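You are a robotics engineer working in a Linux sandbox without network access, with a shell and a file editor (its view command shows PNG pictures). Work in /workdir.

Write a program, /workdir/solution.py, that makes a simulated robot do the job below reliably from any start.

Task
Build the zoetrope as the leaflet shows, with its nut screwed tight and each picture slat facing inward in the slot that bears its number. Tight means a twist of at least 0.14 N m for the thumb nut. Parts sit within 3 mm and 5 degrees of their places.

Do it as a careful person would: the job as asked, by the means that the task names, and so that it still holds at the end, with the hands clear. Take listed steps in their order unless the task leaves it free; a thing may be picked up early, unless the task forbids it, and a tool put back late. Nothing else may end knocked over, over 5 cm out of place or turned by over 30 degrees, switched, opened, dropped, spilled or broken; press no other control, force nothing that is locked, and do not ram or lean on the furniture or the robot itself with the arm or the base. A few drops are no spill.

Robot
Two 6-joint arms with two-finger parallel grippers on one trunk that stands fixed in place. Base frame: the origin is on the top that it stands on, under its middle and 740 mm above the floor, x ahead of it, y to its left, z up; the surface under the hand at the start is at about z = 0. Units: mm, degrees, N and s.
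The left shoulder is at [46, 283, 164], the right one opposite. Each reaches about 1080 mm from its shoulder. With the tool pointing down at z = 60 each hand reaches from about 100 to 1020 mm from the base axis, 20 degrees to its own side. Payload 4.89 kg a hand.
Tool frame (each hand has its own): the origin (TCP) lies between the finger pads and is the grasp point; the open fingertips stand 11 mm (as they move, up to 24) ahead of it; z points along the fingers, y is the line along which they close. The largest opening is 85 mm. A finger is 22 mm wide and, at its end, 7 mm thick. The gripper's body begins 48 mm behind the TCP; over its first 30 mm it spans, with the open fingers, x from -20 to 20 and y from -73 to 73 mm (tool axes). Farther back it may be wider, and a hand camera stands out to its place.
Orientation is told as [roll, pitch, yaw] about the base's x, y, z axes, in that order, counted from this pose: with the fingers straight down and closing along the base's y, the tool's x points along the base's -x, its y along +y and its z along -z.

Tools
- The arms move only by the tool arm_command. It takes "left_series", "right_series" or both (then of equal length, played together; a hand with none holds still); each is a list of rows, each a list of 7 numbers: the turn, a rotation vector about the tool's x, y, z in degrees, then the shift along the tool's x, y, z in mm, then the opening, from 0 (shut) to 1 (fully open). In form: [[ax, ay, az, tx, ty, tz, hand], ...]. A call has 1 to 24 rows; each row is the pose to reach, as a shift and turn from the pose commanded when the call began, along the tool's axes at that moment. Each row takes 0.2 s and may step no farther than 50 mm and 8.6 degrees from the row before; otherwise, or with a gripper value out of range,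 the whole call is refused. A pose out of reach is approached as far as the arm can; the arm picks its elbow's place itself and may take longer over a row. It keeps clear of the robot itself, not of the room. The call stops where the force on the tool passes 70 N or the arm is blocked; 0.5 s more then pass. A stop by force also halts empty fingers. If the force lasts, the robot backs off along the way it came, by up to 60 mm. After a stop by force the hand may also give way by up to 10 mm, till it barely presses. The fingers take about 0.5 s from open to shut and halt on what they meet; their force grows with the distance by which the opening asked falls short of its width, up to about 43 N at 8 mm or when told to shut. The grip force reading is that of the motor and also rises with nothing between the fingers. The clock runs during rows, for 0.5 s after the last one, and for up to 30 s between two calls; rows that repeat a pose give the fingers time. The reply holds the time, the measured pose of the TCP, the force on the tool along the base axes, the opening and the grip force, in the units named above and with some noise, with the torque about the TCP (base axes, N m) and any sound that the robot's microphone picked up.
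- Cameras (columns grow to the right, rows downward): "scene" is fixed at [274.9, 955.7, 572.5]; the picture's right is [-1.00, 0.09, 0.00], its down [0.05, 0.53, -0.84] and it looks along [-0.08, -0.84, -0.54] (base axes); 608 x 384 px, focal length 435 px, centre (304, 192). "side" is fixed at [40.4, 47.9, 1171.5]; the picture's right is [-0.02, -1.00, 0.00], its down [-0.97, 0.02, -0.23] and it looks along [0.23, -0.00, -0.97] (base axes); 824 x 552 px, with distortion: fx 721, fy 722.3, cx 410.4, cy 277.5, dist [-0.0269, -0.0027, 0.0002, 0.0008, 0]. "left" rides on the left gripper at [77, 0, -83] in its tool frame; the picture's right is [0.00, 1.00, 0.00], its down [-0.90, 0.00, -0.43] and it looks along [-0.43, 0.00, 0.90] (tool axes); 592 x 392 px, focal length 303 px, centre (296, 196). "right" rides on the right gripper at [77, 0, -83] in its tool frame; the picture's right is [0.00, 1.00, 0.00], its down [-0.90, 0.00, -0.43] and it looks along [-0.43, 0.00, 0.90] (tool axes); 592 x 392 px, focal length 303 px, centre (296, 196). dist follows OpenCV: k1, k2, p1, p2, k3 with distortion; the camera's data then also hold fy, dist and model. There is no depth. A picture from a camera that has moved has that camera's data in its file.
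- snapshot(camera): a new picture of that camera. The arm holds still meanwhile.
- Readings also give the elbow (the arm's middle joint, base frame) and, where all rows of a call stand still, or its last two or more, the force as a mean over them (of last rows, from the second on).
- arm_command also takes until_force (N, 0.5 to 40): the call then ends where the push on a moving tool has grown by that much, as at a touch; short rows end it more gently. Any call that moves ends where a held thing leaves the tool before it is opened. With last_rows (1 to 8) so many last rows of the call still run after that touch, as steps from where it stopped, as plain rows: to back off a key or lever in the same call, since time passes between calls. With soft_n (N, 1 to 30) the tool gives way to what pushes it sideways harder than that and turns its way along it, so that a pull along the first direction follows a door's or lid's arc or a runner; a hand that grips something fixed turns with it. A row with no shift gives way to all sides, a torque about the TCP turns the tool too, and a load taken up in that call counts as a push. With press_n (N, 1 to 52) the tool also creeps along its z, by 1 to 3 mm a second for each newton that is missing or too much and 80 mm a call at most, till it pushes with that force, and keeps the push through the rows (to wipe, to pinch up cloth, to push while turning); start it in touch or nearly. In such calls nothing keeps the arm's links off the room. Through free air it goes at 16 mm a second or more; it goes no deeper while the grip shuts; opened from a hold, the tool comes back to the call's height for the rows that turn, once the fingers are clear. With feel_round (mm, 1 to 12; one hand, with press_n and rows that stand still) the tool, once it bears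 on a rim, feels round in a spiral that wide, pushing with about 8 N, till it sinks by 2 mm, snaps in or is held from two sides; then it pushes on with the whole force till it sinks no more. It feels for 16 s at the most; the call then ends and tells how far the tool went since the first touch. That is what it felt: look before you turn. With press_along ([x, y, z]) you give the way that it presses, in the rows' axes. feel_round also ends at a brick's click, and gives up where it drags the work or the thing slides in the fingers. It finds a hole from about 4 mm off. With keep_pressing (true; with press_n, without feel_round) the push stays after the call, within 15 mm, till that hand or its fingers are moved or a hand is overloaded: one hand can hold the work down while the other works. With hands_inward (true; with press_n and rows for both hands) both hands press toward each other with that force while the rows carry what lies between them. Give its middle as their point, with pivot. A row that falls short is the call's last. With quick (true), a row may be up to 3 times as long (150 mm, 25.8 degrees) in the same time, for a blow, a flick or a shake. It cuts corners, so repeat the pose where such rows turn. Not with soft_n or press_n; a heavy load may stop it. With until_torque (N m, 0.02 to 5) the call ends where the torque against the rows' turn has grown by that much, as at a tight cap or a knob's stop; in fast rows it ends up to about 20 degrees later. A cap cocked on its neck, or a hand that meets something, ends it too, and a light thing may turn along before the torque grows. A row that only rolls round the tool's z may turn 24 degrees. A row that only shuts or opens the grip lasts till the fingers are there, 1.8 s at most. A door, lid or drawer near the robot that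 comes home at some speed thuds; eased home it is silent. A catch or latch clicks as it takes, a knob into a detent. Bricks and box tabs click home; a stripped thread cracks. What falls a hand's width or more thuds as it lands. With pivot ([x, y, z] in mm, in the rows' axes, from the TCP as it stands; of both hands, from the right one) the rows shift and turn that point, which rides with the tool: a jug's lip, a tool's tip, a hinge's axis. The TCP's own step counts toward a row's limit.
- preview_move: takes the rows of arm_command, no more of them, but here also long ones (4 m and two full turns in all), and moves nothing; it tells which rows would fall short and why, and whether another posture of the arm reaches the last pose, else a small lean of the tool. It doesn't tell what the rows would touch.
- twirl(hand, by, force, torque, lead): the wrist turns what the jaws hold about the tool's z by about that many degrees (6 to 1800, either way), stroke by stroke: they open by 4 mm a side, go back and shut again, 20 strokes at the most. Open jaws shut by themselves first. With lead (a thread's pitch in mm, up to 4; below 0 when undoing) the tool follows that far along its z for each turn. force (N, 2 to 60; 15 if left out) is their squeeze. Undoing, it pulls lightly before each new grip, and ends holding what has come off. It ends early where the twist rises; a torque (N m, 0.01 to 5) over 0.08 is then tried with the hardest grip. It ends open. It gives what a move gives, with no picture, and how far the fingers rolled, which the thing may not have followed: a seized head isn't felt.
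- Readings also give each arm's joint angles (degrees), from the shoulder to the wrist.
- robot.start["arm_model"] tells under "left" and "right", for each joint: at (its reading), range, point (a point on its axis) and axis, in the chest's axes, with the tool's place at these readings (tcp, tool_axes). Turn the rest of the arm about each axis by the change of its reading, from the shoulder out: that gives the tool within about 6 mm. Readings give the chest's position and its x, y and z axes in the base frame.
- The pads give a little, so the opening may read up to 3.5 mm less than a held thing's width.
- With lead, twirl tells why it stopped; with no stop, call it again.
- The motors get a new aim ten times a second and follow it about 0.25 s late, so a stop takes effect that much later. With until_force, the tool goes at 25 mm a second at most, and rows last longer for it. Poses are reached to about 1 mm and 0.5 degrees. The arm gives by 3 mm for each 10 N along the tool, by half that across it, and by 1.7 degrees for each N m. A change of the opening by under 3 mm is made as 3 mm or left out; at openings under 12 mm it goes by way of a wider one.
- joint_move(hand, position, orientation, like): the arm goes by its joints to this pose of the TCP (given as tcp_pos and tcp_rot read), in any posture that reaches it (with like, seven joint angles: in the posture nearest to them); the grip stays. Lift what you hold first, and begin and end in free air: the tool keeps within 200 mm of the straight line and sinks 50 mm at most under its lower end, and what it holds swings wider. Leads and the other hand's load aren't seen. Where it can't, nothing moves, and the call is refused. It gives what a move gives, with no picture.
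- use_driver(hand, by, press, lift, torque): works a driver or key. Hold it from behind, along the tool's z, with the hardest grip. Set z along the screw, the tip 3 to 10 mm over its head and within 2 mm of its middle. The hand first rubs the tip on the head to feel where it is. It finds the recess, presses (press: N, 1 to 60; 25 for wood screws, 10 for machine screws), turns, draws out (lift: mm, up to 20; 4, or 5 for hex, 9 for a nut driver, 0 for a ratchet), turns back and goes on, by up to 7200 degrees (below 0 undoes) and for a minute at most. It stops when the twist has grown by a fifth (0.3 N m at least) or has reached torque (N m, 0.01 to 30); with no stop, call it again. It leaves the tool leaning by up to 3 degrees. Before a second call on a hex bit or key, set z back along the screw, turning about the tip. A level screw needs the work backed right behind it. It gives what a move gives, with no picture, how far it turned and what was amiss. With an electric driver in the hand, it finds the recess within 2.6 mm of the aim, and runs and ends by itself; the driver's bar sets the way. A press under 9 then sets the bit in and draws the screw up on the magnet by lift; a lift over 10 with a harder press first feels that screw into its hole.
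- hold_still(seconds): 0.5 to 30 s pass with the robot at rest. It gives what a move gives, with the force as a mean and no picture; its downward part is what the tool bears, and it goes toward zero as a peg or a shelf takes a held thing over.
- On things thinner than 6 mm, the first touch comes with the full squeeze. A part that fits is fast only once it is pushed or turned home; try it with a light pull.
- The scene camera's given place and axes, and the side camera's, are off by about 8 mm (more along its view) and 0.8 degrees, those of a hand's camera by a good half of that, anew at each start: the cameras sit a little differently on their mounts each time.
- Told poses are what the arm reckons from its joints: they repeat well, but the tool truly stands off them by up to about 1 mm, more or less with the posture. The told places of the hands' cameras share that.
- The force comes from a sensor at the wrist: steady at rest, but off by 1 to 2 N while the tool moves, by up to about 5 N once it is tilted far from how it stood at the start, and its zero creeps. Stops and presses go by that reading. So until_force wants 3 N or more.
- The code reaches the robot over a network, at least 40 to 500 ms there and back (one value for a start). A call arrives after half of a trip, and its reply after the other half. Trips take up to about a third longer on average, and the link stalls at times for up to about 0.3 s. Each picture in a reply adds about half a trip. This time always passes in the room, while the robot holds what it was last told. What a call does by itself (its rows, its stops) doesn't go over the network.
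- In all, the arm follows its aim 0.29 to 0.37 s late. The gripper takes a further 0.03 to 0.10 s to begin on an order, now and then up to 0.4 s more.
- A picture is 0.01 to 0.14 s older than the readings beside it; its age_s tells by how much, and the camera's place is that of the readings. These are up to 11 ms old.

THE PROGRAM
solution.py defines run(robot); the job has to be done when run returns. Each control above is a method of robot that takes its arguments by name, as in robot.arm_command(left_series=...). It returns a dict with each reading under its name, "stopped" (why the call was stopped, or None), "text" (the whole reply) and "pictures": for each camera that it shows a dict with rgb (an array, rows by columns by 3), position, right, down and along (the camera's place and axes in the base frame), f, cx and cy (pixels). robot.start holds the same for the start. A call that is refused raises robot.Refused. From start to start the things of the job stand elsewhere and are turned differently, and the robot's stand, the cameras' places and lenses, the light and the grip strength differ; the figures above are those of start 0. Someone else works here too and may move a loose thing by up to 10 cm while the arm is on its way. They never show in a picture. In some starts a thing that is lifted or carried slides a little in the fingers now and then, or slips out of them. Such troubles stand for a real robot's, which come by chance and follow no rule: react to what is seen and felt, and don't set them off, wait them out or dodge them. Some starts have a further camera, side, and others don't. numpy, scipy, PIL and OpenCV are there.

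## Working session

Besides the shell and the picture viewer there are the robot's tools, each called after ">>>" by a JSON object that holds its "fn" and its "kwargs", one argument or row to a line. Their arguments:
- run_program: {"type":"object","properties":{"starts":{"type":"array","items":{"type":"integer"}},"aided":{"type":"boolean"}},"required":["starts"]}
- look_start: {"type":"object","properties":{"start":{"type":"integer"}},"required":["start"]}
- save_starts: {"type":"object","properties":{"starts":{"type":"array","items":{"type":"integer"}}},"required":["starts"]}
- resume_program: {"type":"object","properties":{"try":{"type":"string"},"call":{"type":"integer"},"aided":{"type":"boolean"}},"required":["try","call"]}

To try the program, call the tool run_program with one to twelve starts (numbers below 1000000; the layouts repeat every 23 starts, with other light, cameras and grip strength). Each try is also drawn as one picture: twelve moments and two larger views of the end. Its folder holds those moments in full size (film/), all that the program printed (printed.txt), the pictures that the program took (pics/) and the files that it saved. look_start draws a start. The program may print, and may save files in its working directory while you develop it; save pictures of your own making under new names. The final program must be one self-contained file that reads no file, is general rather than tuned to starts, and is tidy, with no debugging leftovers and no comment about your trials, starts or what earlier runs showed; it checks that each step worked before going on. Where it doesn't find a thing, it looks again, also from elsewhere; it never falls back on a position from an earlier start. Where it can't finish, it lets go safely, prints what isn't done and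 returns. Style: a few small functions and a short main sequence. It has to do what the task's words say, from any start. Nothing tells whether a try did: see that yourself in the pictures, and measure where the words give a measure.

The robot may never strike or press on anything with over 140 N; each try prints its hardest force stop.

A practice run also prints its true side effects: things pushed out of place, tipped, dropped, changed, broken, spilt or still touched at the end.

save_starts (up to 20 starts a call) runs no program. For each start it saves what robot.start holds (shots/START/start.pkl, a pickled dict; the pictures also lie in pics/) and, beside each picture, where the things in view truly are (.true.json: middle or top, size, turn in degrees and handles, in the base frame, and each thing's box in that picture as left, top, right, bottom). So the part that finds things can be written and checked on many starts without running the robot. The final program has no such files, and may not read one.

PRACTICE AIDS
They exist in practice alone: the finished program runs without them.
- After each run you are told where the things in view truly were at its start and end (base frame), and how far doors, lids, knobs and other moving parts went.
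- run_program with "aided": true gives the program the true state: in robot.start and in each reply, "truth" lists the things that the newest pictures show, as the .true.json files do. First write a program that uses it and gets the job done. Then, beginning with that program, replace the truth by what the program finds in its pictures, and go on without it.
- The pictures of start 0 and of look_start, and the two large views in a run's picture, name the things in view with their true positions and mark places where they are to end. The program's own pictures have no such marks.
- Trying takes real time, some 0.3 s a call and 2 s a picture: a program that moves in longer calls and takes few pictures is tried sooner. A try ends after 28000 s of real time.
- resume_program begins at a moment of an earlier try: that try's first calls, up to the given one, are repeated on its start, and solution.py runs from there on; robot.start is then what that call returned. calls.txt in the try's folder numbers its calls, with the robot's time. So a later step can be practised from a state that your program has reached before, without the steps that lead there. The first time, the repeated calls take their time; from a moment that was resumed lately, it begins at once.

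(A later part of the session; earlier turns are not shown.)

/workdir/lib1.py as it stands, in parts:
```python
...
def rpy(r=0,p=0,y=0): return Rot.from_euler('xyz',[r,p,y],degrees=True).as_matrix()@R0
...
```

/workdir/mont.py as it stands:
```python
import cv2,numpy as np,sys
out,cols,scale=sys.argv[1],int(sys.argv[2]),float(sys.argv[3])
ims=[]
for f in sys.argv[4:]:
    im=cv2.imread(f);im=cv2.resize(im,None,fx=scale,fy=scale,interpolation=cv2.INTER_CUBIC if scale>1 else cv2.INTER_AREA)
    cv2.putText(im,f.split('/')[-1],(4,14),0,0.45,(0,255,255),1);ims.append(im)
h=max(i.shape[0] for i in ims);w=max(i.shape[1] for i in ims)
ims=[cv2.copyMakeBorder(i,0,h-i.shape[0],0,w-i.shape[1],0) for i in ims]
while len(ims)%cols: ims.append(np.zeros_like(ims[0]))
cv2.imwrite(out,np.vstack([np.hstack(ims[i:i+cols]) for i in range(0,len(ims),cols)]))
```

View /workdir/start0/pics/000_scene.png

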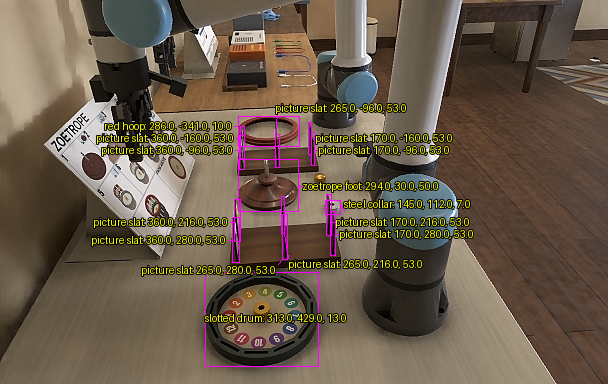

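```bash
cd /workdir; python3 mont.py v/a.png 3 1 runs/002_start0/{rackL0,rackL1,rackR1,foot0,hoop0,hoop1}.png runs/004_start0/{drum0,foot1,collar0}.png; ls runs/002_start0 runs/008_start0 runs/009_start0; python3 - <<'E'
import json,glob
for s in range(12):
    d={}
    for f in glob.glob(f'shots/{s}/pics/*.true.json'):
        for t in json.load(open(f))['things']:
            if 'slat' in t['name']: d.setdefault('slat',set()).add(tuple(t['centre'][:2]))
            else: d[t['name']]=(t['centre'][:2],t['yaw'])
    sl=d.pop('slat');print(s,min(sl),d)
E
```

```text
runs/002_start0:
calls.txt
collar0.pkl
collar0.png
drum0.pkl
drum0.png
drum1.pkl
drum1.png
film
film.png
foot0.pkl
foot0.png
hoop0.pkl
hoop0.png
hoop1.pkl
hoop1.png
leaf0.pkl
leaf0.png
leaf1.pkl
leaf1.png
leaf2.pkl
leaf2.png
leaf3.pkl
leaf3.png
nut0.pkl
nut0.png
pics
printed.txt
rackL0.pkl
rackL0.png
rackL1.pkl
rackL1.png
rackR1.pkl
rackR1.png
solution.py

runs/008_start0:
calls.txt
end.pkl
end.png
film
film.png
pics
printed.txt
s0.pkl
s0.png
s1.pkl
s1.png
s2.pkl
s2.png
s3.pkl
s3.png
solution.py
t0.pkl
t0.png
t1.pkl
t1.png
t2.pkl
t2.png
t3.pkl
t3.png
t4.pkl
t4.png
t5.pkl
t5.png
t6.pkl
t6.png
t7.pkl
t7.png
t8.pkl
t8.png
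u0.pkl
u0.png
u1.pkl
u1.png
u2.pkl
u2.png
u3.pkl
u3.png
u4.pkl
u4.png
u5.pkl
u5.png
u6.pkl
u6.png
u7.pkl
u7.png
u8.pkl
u8.png

runs/009_start0:
calls.txt
film
film.png
h0.pkl
h0.png
h1.pkl
h1.png
h2.pkl
h2.png
h3.pkl
h3.png
h4.pkl
h4.png
h5.pkl
h5.png
h6.pkl
h6.png
h7.pkl
h7.png
h8.pkl
h8.png
pics
printed.txt
solution.py
0 (170.0, -160.0) {'zoetrope foot': ([294.0, 30.0], -105.0), 'steel collar': ([145.0, 112.0], -75.0), 'slotted drum': ([313.0, 429.0], -96.0), 'red hoop': ([286.0, -341.0], -62.0)}
1 (170.0, -160.0) {'zoetrope foot': ([293.0, 63.0], -102.0), 'steel collar': ([106.0, 98.0], -120.0), 'slotted drum': ([257.0, 464.0], -120.0), 'red hoop': ([266.0, -344.0], -92.0)}
2 (220.0, -110.0) {'zoetrope foot': ([358.0, 108.0], -90.0), 'steel collar': ([205.0, 120.0], -103.0), 'slotted drum': ([275.0, 488.0], -104.0), 'red hoop': ([231.0, -279.0], -88.0)}
3 (220.0, -110.0) {'zoetrope foot': ([322.0, 113.0], -85.0), 'steel collar': ([191.0, 178.0], -70.0), 'slotted drum': ([275.0, 469.0], -88.0), 'red hoop': ([203.0, -257.0], -89.0)}
4 (220.0, -110.0) {'zoetrope foot': ([342.0, 132.0], -81.0), 'steel collar': ([164.0, 91.0], -91.0), 'slotted drum': ([258.0, 490.0], -96.0), 'red hoop': ([353.0, -303.0], -102.0)}
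5 (220.0, -110.0) {'zoetrope foot': ([331.0, 78.0], -99.0), 'steel collar': ([140.0, 112.0], -86.0), 'slotted drum': ([421.0, 515.0], -94.0), 'red hoop': ([237.0, -264.0], -101.0)}
6 (170.0, -160.0) {'zoetrope foot': ([296.0, 66.0], -72.0), 'steel collar': ([128.0, 89.0], -79.0), 'slotted drum': ([276.0, 429.0], -94.0), 'red hoop': ([317.0, -342.0], -125.0)}
7 (220.0, -110.0) {'zoetrope foot': ([337.0, 130.0], -104.0), 'steel collar': ([165.0, 145.0], -56.0), 'slotted drum': ([260.0, 462.0], -90.0), 'red hoop': ([373.0, -289.0], -125.0)}
8 (220.0, -110.0) {'zoetrope foot': ([354.0, 140.0], -103.0), 'steel collar': ([183.0, 82.0], -92.0), 'slotted drum': ([275.0, 514.0], -106.0), 'red hoop': ([318.0, -291.0], -101.0)}
9 (170.0, -160.0) {'zoetrope foot': ([306.0, 37.0], -110.0), 'steel collar': ([132.0, 89.0], -62.0), 'slotted drum': ([287.0, 459.0], -110.0), 'red hoop': ([276.0, -360.0], -113.0)}
10 (220.0, -110.0) {'zoetrope foot': ([338.0, 120.0], -103.0), 'steel collar': ([185.0, 156.0], -115.0), 'slotted drum': ([242.0, 505.0], -98.0), 'red hoop': ([348.0, -289.0], -94.0)}
11 (220.0, -110.0) {'zoetrope foot': ([362.0, 127.0], -114.0), 'steel collar': ([166.0, 101.0], -119.0), 'slotted drum': ([363.0, 516.0], -78.0), 'red hoop': ([234.0, -305.0], -98.0)}
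```

View /workdir/v/a.png

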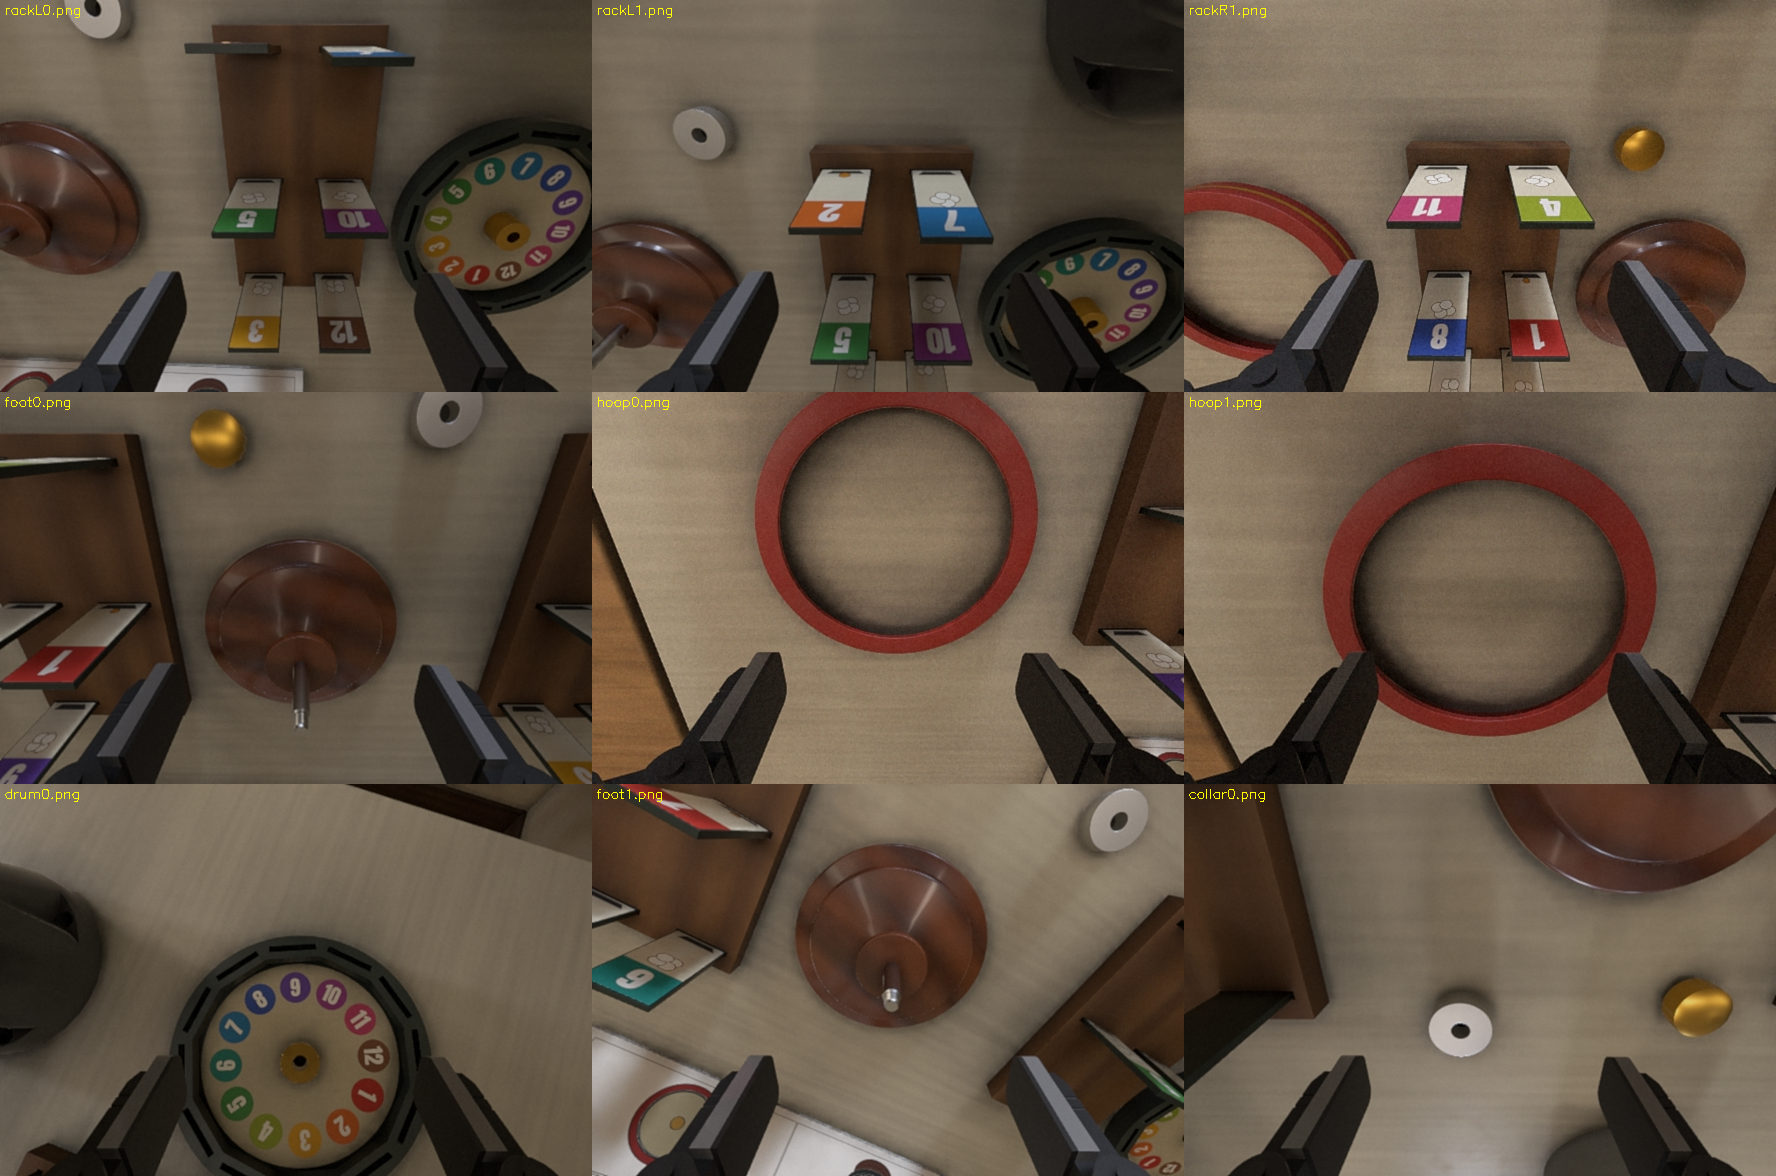

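```bash
cd /workdir; python3 mont.py v/a.png 3 1 runs/008_start0/{s0,s1,s2,s3,t0,u0}.png runs/005_start0/{c1,d1}.png runs/007_start0/n2.png; python3 - <<'E'
import pickle,glob
for f in ['002_start0/rackL0','002_start0/rackL1','002_start0/rackR1']+['008_start0/'+k for k in 's0 s1 s2 s3 t0 u0'.split()]+['005_start0/c1','005_start0/d1','007_start0/n2']:
    p,o=pickle.load(open('runs/'+f+'.pkl','rb'));print(f,o['left_tcp_pos'],o['left_tcp_rot'],o['right_tcp_pos'],o['right_tcp_rot'])
st=pickle.load(open('shots/0/start.pkl','rb'));print(st['arm_model']);print({k:v for k,v in st['pictures']['left'].items() if k!='rgb'})
E
```

```text
Traceback (most recent call last):
  File "<stdin>", line 3, in <module>
KeyError: 'left_tcp_pos'
```

View /workdir/v/a.png

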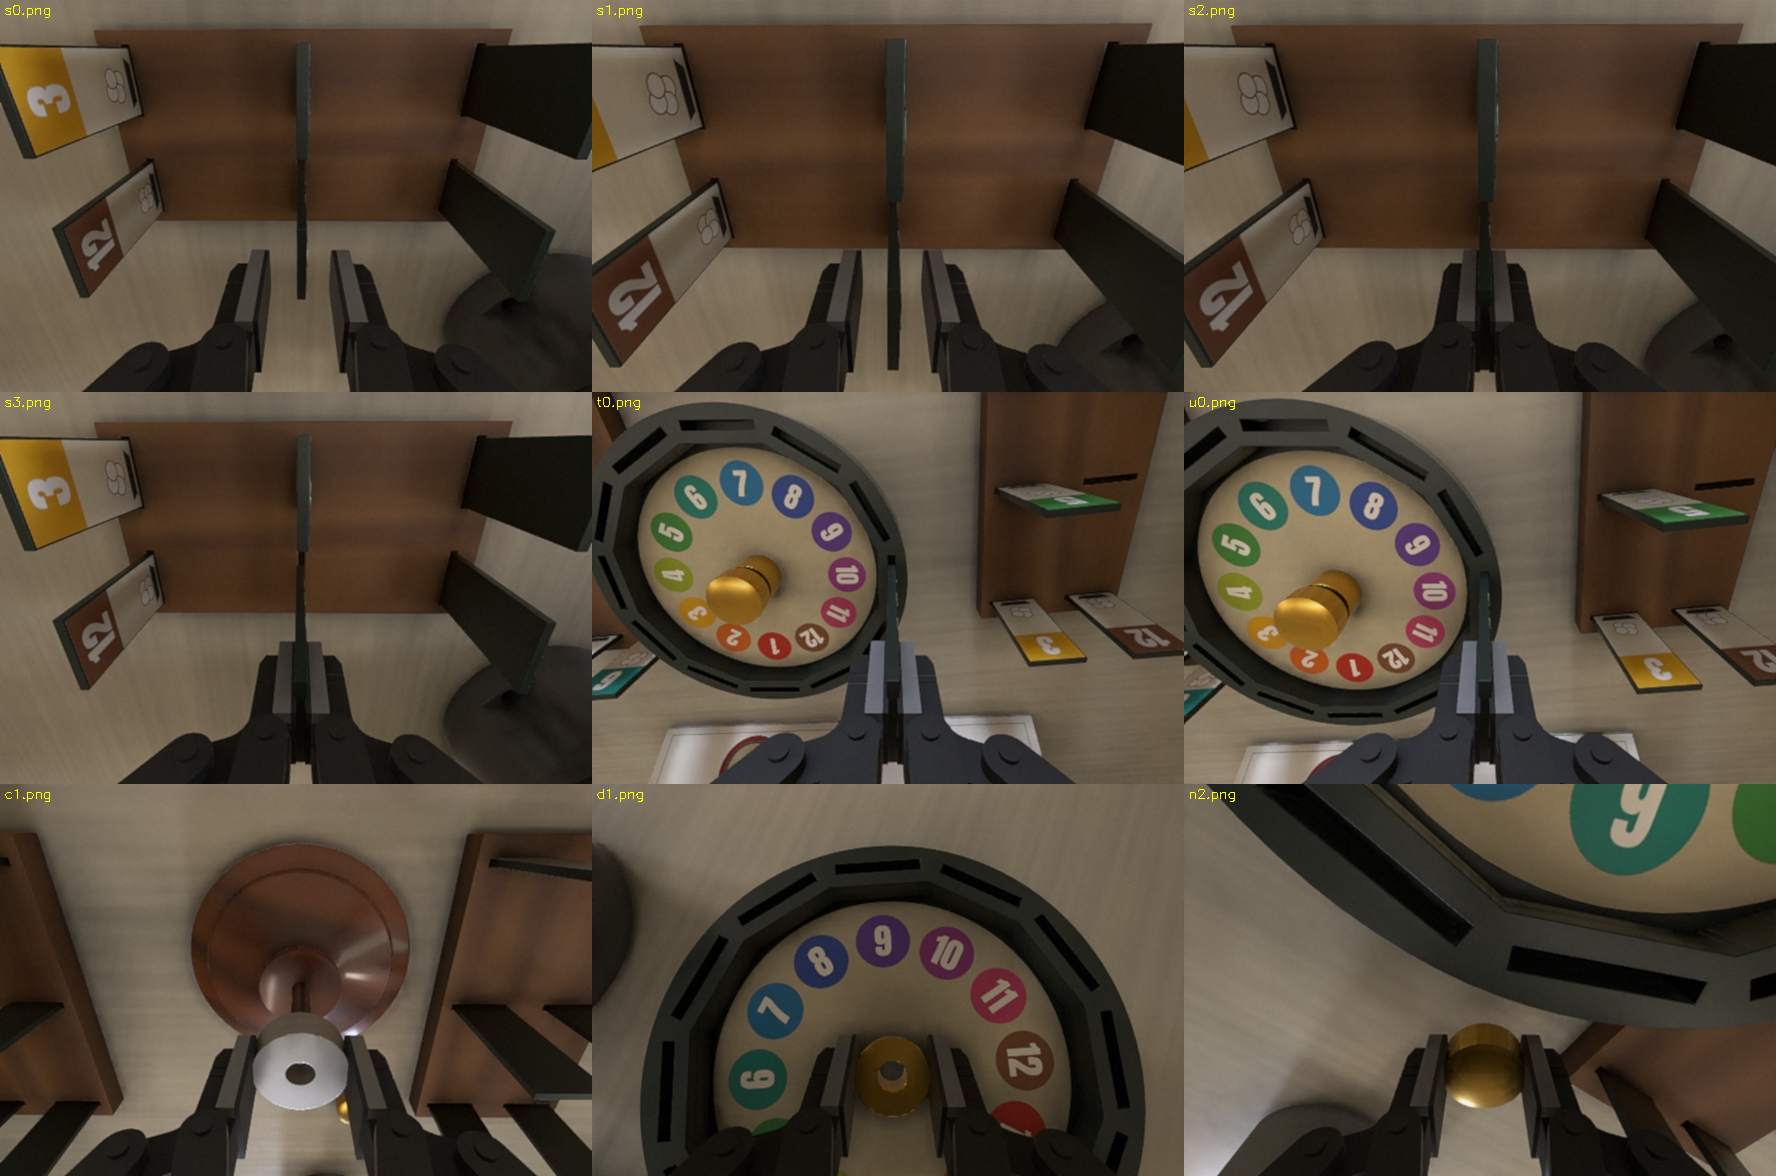

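```bash
cd /workdir; python3 - <<'E'
import pickle,numpy as np
from lib1 import rpy
np.set_printoptions(precision=2,suppress=True,linewidth=200)
for s in range(12):
    st=pickle.load(open(f'shots/{s}/start.pkl','rb'))
    for h in('left','right'):
        p=st['pictures'][h];R=rpy(*st[h+'_tcp_rot'])
        print(s,h,R.T@(np.array(p['position'])-st[h+'_tcp_pos']),R.T@p['along'],p['f'],p['cx'],p['cy'],p['rgb'].shape,p.get('dist'),st[h+'_tcp_pos'],st[h+'_tcp_rot'])
print({k:v for k,v in p.items() if k!='rgb'});print(st['arm_model']['left'])
for f in ['002_start0/rackL0','002_start0/rackL1','002_start0/rackR1']:
    p,o=pickle.load(open('runs/'+f+'.pkl','rb'));print(f,p['position'],p['along'])
E
cat runs/002_start0/solution.py | tail -40
```

```text
0 left [ 76.4  -0.7 -83.8] [-0.43 -0.    0.9 ] 302.9 296.0 196.0 (392, 592, 3) None [506.4, 241.3, 255.4] [0.0, 0.0, 0.0]
0 right [ 76.   -0.4 -82.5] [-0.43 -0.    0.9 ] 302.9 296.0 196.0 (392, 592, 3) None [530.6, -182.3, 264.7] [0.0, 0.0, 0.0]
1 left [ 77.2   0.6 -83.6] [-0.43 -0.    0.9 ] 302.9 296.0 196.0 (392, 592, 3) None [589.9, 389.1, 261.5] [0.0, 0.0, 0.0]
1 right [ 77.75   0.22 -82.66] [-0.43  0.    0.9 ] 302.9 296.0 196.0 (392, 592, 3) None [584.1, -162.6, 318.1] [-0.1, 0.1, -0.1]
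2 left [ 76.8  -0.7 -83.6] [-0.43 -0.    0.9 ] 302.9 296.0 196.0 (392, 592, 3) None [573.9, 514.4, 353.2] [0.0, 0.0, 0.0]
2 right [ 76.2  -0.9 -82.6] [-0.43 -0.    0.9 ] 302.9 296.0 196.0 (392, 592, 3) None [547.1, -123.7, 267.6] [0.0, 0.0, 0.0]
3 left [ 76.6  -0.5 -83.8] [-0.43 -0.    0.9 ] 302.9 296.0 196.0 (392, 592, 3) None [534.0, 409.3, 277.5] [0.0, 0.0, 0.0]
3 right [ 75.86   0.   -82.83] [-0.43 -0.    0.9 ] 302.9 296.0 196.0 (392, 592, 3) None [557.0, -68.4, 251.5] [0.0, -0.1, 0.0]
4 left [ 77.2  -0.4 -83.2] [-0.43 -0.    0.9 ] 302.9 296.0 196.0 (392, 592, 3) None [476.7, 295.9, 264.1] [0.0, 0.0, 0.0]
4 right [ 77.2  -0.8 -82.6] [-0.43 -0.    0.9 ] 302.9 296.0 196.0 (392, 592, 3) None [560.1, -32.2, 270.6] [0.0, 0.0, 0.0]
5 left [ 77.35   0.52 -83.27] [-0.43  0.    0.9 ] 302.9 296.0 196.0 (392, 592, 3) None [512.4, 457.5, 343.8] [-0.1, 0.1, -0.1]
5 right [ 77.6   0.2 -82.6] [-0.43  0.    0.9 ] 302.9 296.0 196.0 (392, 592, 3) None [602.5, -159.4, 253.2] [0.0, 0.0, 0.0]
6 left [ 76.3   0.  -83.6] [-0.43 -0.    0.9 ] 302.9 296.0 196.0 (392, 592, 3) None [515.7, 221.1, 284.9] [0.0, 0.0, 0.0]
6 right [ 76.4   0.6 -83.1] [-0.43 -0.    0.9 ] 302.9 296.0 196.0 (392, 592, 3) None [529.1, -186.4, 286.4] [0.0, 0.0, 0.0]
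7 left [ 76.6  -0.2 -83.4] [-0.43  0.    0.9 ] 302.9 296.0 196.0 (392, 592, 3) None [619.0, 401.5, 351.9] [0.0, 0.0, 0.0]
7 right [ 76.2   0.3 -82.7] [-0.43  0.    0.9 ] 302.9 296.0 196.0 (392, 592, 3) None [559.1, -48.9, 324.5] [0.0, 0.0, 0.0]
8 left [ 77.5   0.  -83.6] [-0.43  0.    0.9 ] 302.9 296.0 196.0 (392, 592, 3) None [534.3, 373.5, 344.1] [0.0, 0.0, 0.0]
8 right [ 77.4  -0.7 -82.7] [-0.43  0.    0.9 ] 302.9 296.0 196.0 (392, 592, 3) None [555.1, -79.7, 260.2] [0.0, 0.0, 0.0]
9 left [ 76.2  -0.1 -83.7] [-0.43  0.    0.9 ] 302.9 296.0 196.0 (392, 592, 3) None [564.7, 334.3, 312.4] [0.0, 0.0, 0.0]
9 right [ 76.3   0.6 -82.7] [-0.43  0.    0.9 ] 302.9 296.0 196.0 (392, 592, 3) None [517.9, -216.2, 302.2] [0.0, 0.0, 0.0]
10 left [ 77.4  -0.1 -83.7] [-0.43 -0.    0.9 ] 302.9 296.0 196.0 (392, 592, 3) None [659.8, 432.8, 315.6] [0.0, 0.0, 0.0]
10 right [ 77.5  -1.  -82.9] [-0.43 -0.    0.9 ] 302.9 296.0 196.0 (392, 592, 3) None [560.4, -35.3, 327.0] [0.0, 0.0, 0.0]
11 left [ 77.7    0.04 -83.2 ] [-0.43  0.    0.9 ] 302.9 296.0 196.0 (392, 592, 3) None [554.5, 440.1, 349.6] [0.0, 0.0, 0.1]
11 right [ 77.3  -0.5 -83. ] [-0.43  0.    0.9 ] 302.9 296.0 196.0 (392, 592, 3) None [553.8, -89.6, 322.3] [0.0, 0.0, 0.0]
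{'position': array([476.5, -90.1, 405.3]), 'right': array([-0.,  1.,  0.]), 'down': array([0.9 , 0.  , 0.43]), 'along': array([ 0.43,  0.  , -0.9 ]), 'f': 302.9, 'cx': 296.0, 'cy': 196.0, 'age_s': 0.093}
{'at': [-18.05, -2.16, 0.0, 91.76, 89.64, 89.99, -18.0], 'range': [[-170.0, 170.0], [-95.0, 112.0], [0.0, 0.0], [2.0, 164.0], [-66.0, 273.0], [-170.0, 170.0], [-175.0, 175.0]], 'point': [[60.0, 420.0, 0.0], [102.8, 288.8, 0.0], [102.8, 288.8, 0.0], [46.9, 408.4, 424.7], [419.6, 529.8, 427.5], [459.0, 409.1, 427.5], [554.1, 440.1, 327.6]], 'axis': [[0.0, 0.0, -1.0], [-0.3099, 0.9508, 0.0], [0.0, 0.0, 0.0], [-0.3099, 0.9508, 0.0], [0.3099, -0.9508, 0.0], [0.9508, 0.3099, 0.0008], [-0.0008, -0.0001, 1.0]], 'slides': [False, False, False, False, False, False, False], 'tcp': [554.3, 440.1, 185.5], 'tool_axes': [[-1.0, -0.0009, -0.0008], [-0.0009, 1.0, 0.0001], [0.0008, 0.0001, -1.0]]}
002_start0/rackL0 [173.3 247.7 253.2] [ 0.43 -0.   -0.9 ]
002_start0/rackL1 [ 93.8 247.7 232.7] [ 0.43 -0.   -0.9 ]
002_start0/rackR1 [  93.5 -128.1  232.1] [ 0.43 -0.   -0.9 ]
        rv=Rot.from_matrix(s.R.T@R).as_rotvec(degrees=True);d=s.R.T@(p-s.p)
        n=int(max(1,np.ceil(np.linalg.norm(d)/step),np.ceil(np.linalg.norm(rv)/astep)))
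        poses=[(s.p+(p-s.p)*k/n,s.R@Rot.from_rotvec(rv*k/n,degrees=True).as_matrix()) for k in range(1,n+1)]
        poses+=[poses[-1]]*hold
        while poses:
            part,poses=poses[:24],poses[24:]
            rows=[[*map(float,Rot.from_matrix(s.R.T@Q).as_rotvec(degrees=True)),*map(float,s.R.T@(q-s.p)),float(s.g)] for q,Q in part]
            o=s.r.arm_command(**{s.n+'_series':rows},**kw);s.o=o
            s.p,s.R=part[-1]
            if verbose: s.show(o)
            if o['stopped']: s.sync(o);break
        return o
    def show(s,o):
        n=s.n
        print(n,'t',o['t'],'cmd',np.round(s.p,1),'got',o[n+'_tcp_pos'],o[n+'_tcp_rot'],'F',o[n+'_ft_force'],'T',o[n+'_wrist_torque'],'gap',o[n+'_finger_gap'],o[n+'_grasp_force'],'J',o[n+'_joint angles'],'stop',o['stopped'],list(o.get('pictures',{})))
    def snap(s,tag,cam=None):
        o=s.r.snapshot(camera=cam or s.n);pic=o['pictures'][cam or s.n]
        cv2.imwrite(tag+'.png',pic['rgb'][...,::-1]);pickle.dump((pic,{k:v for k,v in o.items() if k!='pictures'}),open(tag+'.pkl','wb'))
        return o
def run(robot):
    L,R=Arm(robot,'left'),Arm(robot,'right')
    o=L.go([400,300,330]);print(o['text']);print(o.keys())
    R.go([400,-250,330])
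    for i,(y,x,z) in enumerate([(60,440,250),(150,500,215),(50,500,215),(-40,500,215)]):
        L.go([x,y,z+60],rot(0,-20,0));L.go([x,y,z]);o=L.snap(f'leaf{i}')
    print(o['text'])
    L.go([400,300,300],rot())
    L.go([330,429,140],rot());L.snap('drum0')
    L.go([330,429,70],rot());L.snap('drum1')
    L.go([330,429,300],rot())
    L.go([250,248,170],rot());L.snap('rackL0')
    L.go([170,248,150],rot());L.snap('rackL1')
    L.go([240,30,135],rot());L.snap('foot0')
    L.go([150,112,50],rot());L.snap('collar0')
    L.go([150,112,250],rot());L.go([300,300,300],rot())
    R.go([140,-20,250]);R.go([140,-20,50]);R.snap('nut0');R.go([140,-20,200])
    R.go([170,-128,150],rot());R.snap('rackR1')
    R.go([300,-341,150],rot());R.snap('hoop0')
    R.go([230,-341,50],rot());R.snap('hoop1')
    R.go([300,-341,250],rot())
```

```bash
mkdir -p /workdir/src && cd /workdir && cat > src/collect.py <<'E'
import numpy as np, cv2, pickle
from scipy.spatial.transform import Rotation
DOWN=np.diag([-1.,1,-1])
def frame(q):
    T=np.eye(4);T[:3,:3]=Rotation.from_euler('ZYX',q[3:],degrees=True).as_matrix()@DOWN;T[:3,3]=q[:3];return T
class Hand:
    def __init__(s,robot,side,state):
        s.robot,s.side,s.state=robot,side,state;s.gap=85
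    def read(s,k): return s.state[f'{s.side}_{k}']
    def pose(s):
        roll,pitch,yaw=s.read('tcp_rot');J=s.read('joint angles')
        est=(J[6]-J[0])*(1 if s.side=='left' else -1)
        return np.array([*s.read('tcp_pos'),yaw+360*round((est-yaw)/360),pitch,roll])
    def rows(s,origin,path):
        out=[]
        for q in path:
            T=np.linalg.inv(frame(origin))@frame(q)
            out.append([*Rotation.from_matrix(T[:3,:3]).as_rotvec(degrees=True).tolist(),*T[:3,3].tolist(),s.gap/85])
        return out
    def move(s,*poses,**kw):
        origin=here=s.pose();path=[]
        for q in poses:
            q=np.array(list(q)+[0]*(6-len(q)),float)
            n=int(max(1,np.ceil(np.linalg.norm((q-here)[:3])/48),np.ceil(np.abs(q-here)[3:].sum()/8.4)))
            path+=[here+(q-here)*k/n for k in range(1,n+1)];here=q
        for i in range(0,len(path),24):
            o=s.robot.arm_command(**{s.side+'_series':s.rows(origin,path[i:i+24])},**kw);s.state.update(o);origin=path[i:i+24][-1]
            if o['stopped']: print('STOP',o['stopped']);break
        print(s.side,o['t'],np.round(here,1),np.round(s.pose()-here,1),s.read('joint angles'))
LOG=[]
def snap(h,tag):
    o=h.robot.snapshot(camera=h.side);LOG.append(dict(tag=tag,side=h.side,pic=o['pictures'][h.side],state={k:v for k,v in h.state.items() if k not in('pictures','truth','arm_model')},truth=o.get('truth')))
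    for t in o.get('truth',[]): TR[t['name']]=t
TR={}
def run(robot):
    state=dict(robot.start);L,R=Hand(robot,'left',state),Hand(robot,'right',state)
    for t in robot.start['truth']: TR[t['name']]=t
    try:
        for h,y in((L,300),(R,-170)):
            p=h.pose();h.move([p[0],p[1],380],[420,y,380,0,25.5]);snap(h,'survey')
        R.move([450,-300,380])
        for h,s in((L,1),(R,-1)):
            fx,fy=TR['zoetrope foot']['centre'][:2];y0=-40*s
            h.move([fx-60,fy,300,0,25.5]);snap(h,'middle')
            for dyaw,z,off,side in((-110,150,0,0),(0,150,0,0),(110,150,0,0),(55,300,30,150),(-55,300,30,-150)):
                a=np.radians(y0+dyaw);p=h.pose()
                h.move([fx-off*np.cos(a)-side*np.sin(a),fy-off*np.sin(a)+side*np.cos(a),z,y0+dyaw]);snap(h,'foot')
            sl=np.array([t['centre'] for t in robot.start['truth'] if 'slat' in t['name']]);x0=170 if sl[:,0].min() in(170,265,360) else 220
            cy=(248 if s>0 else -128)+x0-170
            h.move([x0+30,cy-25*s,300]);h.move([x0+10,cy-25*s,170]);snap(h,'rackA')
            h.move([x0+105,cy,170]);snap(h,'rackB')
            h.gap=24
            h.move([x0+95-30,cy-32*s,150,-90*s]);snap(h,'slat')
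            h.move([x0+190-30,cy+32*s,150,-90*s]);snap(h,'slat')
            h.gap=85
            if s>0:
                dx,dy=TR['slotted drum']['centre'][:2]
                h.move([400,380,280,-70,35]);h.move([dx+30,dy-70,190,-70,35]);snap(h,'drum')
                h.move([400,380,280,-70,35],[520,385,380])
            else:
                dx,dy=TR['red hoop']['centre'][:2]
                h.move([dx+20,dy,200,0,0]);snap(h,'hoop')
                for n in('nut','collar'):
                    t=[t for k,t in TR.items() if n in k]
                    if t:
                        x,y=t[0]['centre'][:2];h.move([x+5,y,200,180]);h.move([x+5,y,100,180]);snap(h,n);h.move([x+5,y,200,180])
    finally:
        pickle.dump((LOG,{k:v for k,v in robot.start.items() if k!='truth'},TR),open('log.pkl','wb'))
E
cp src/collect.py solution.py
```

```text
(no output)
```

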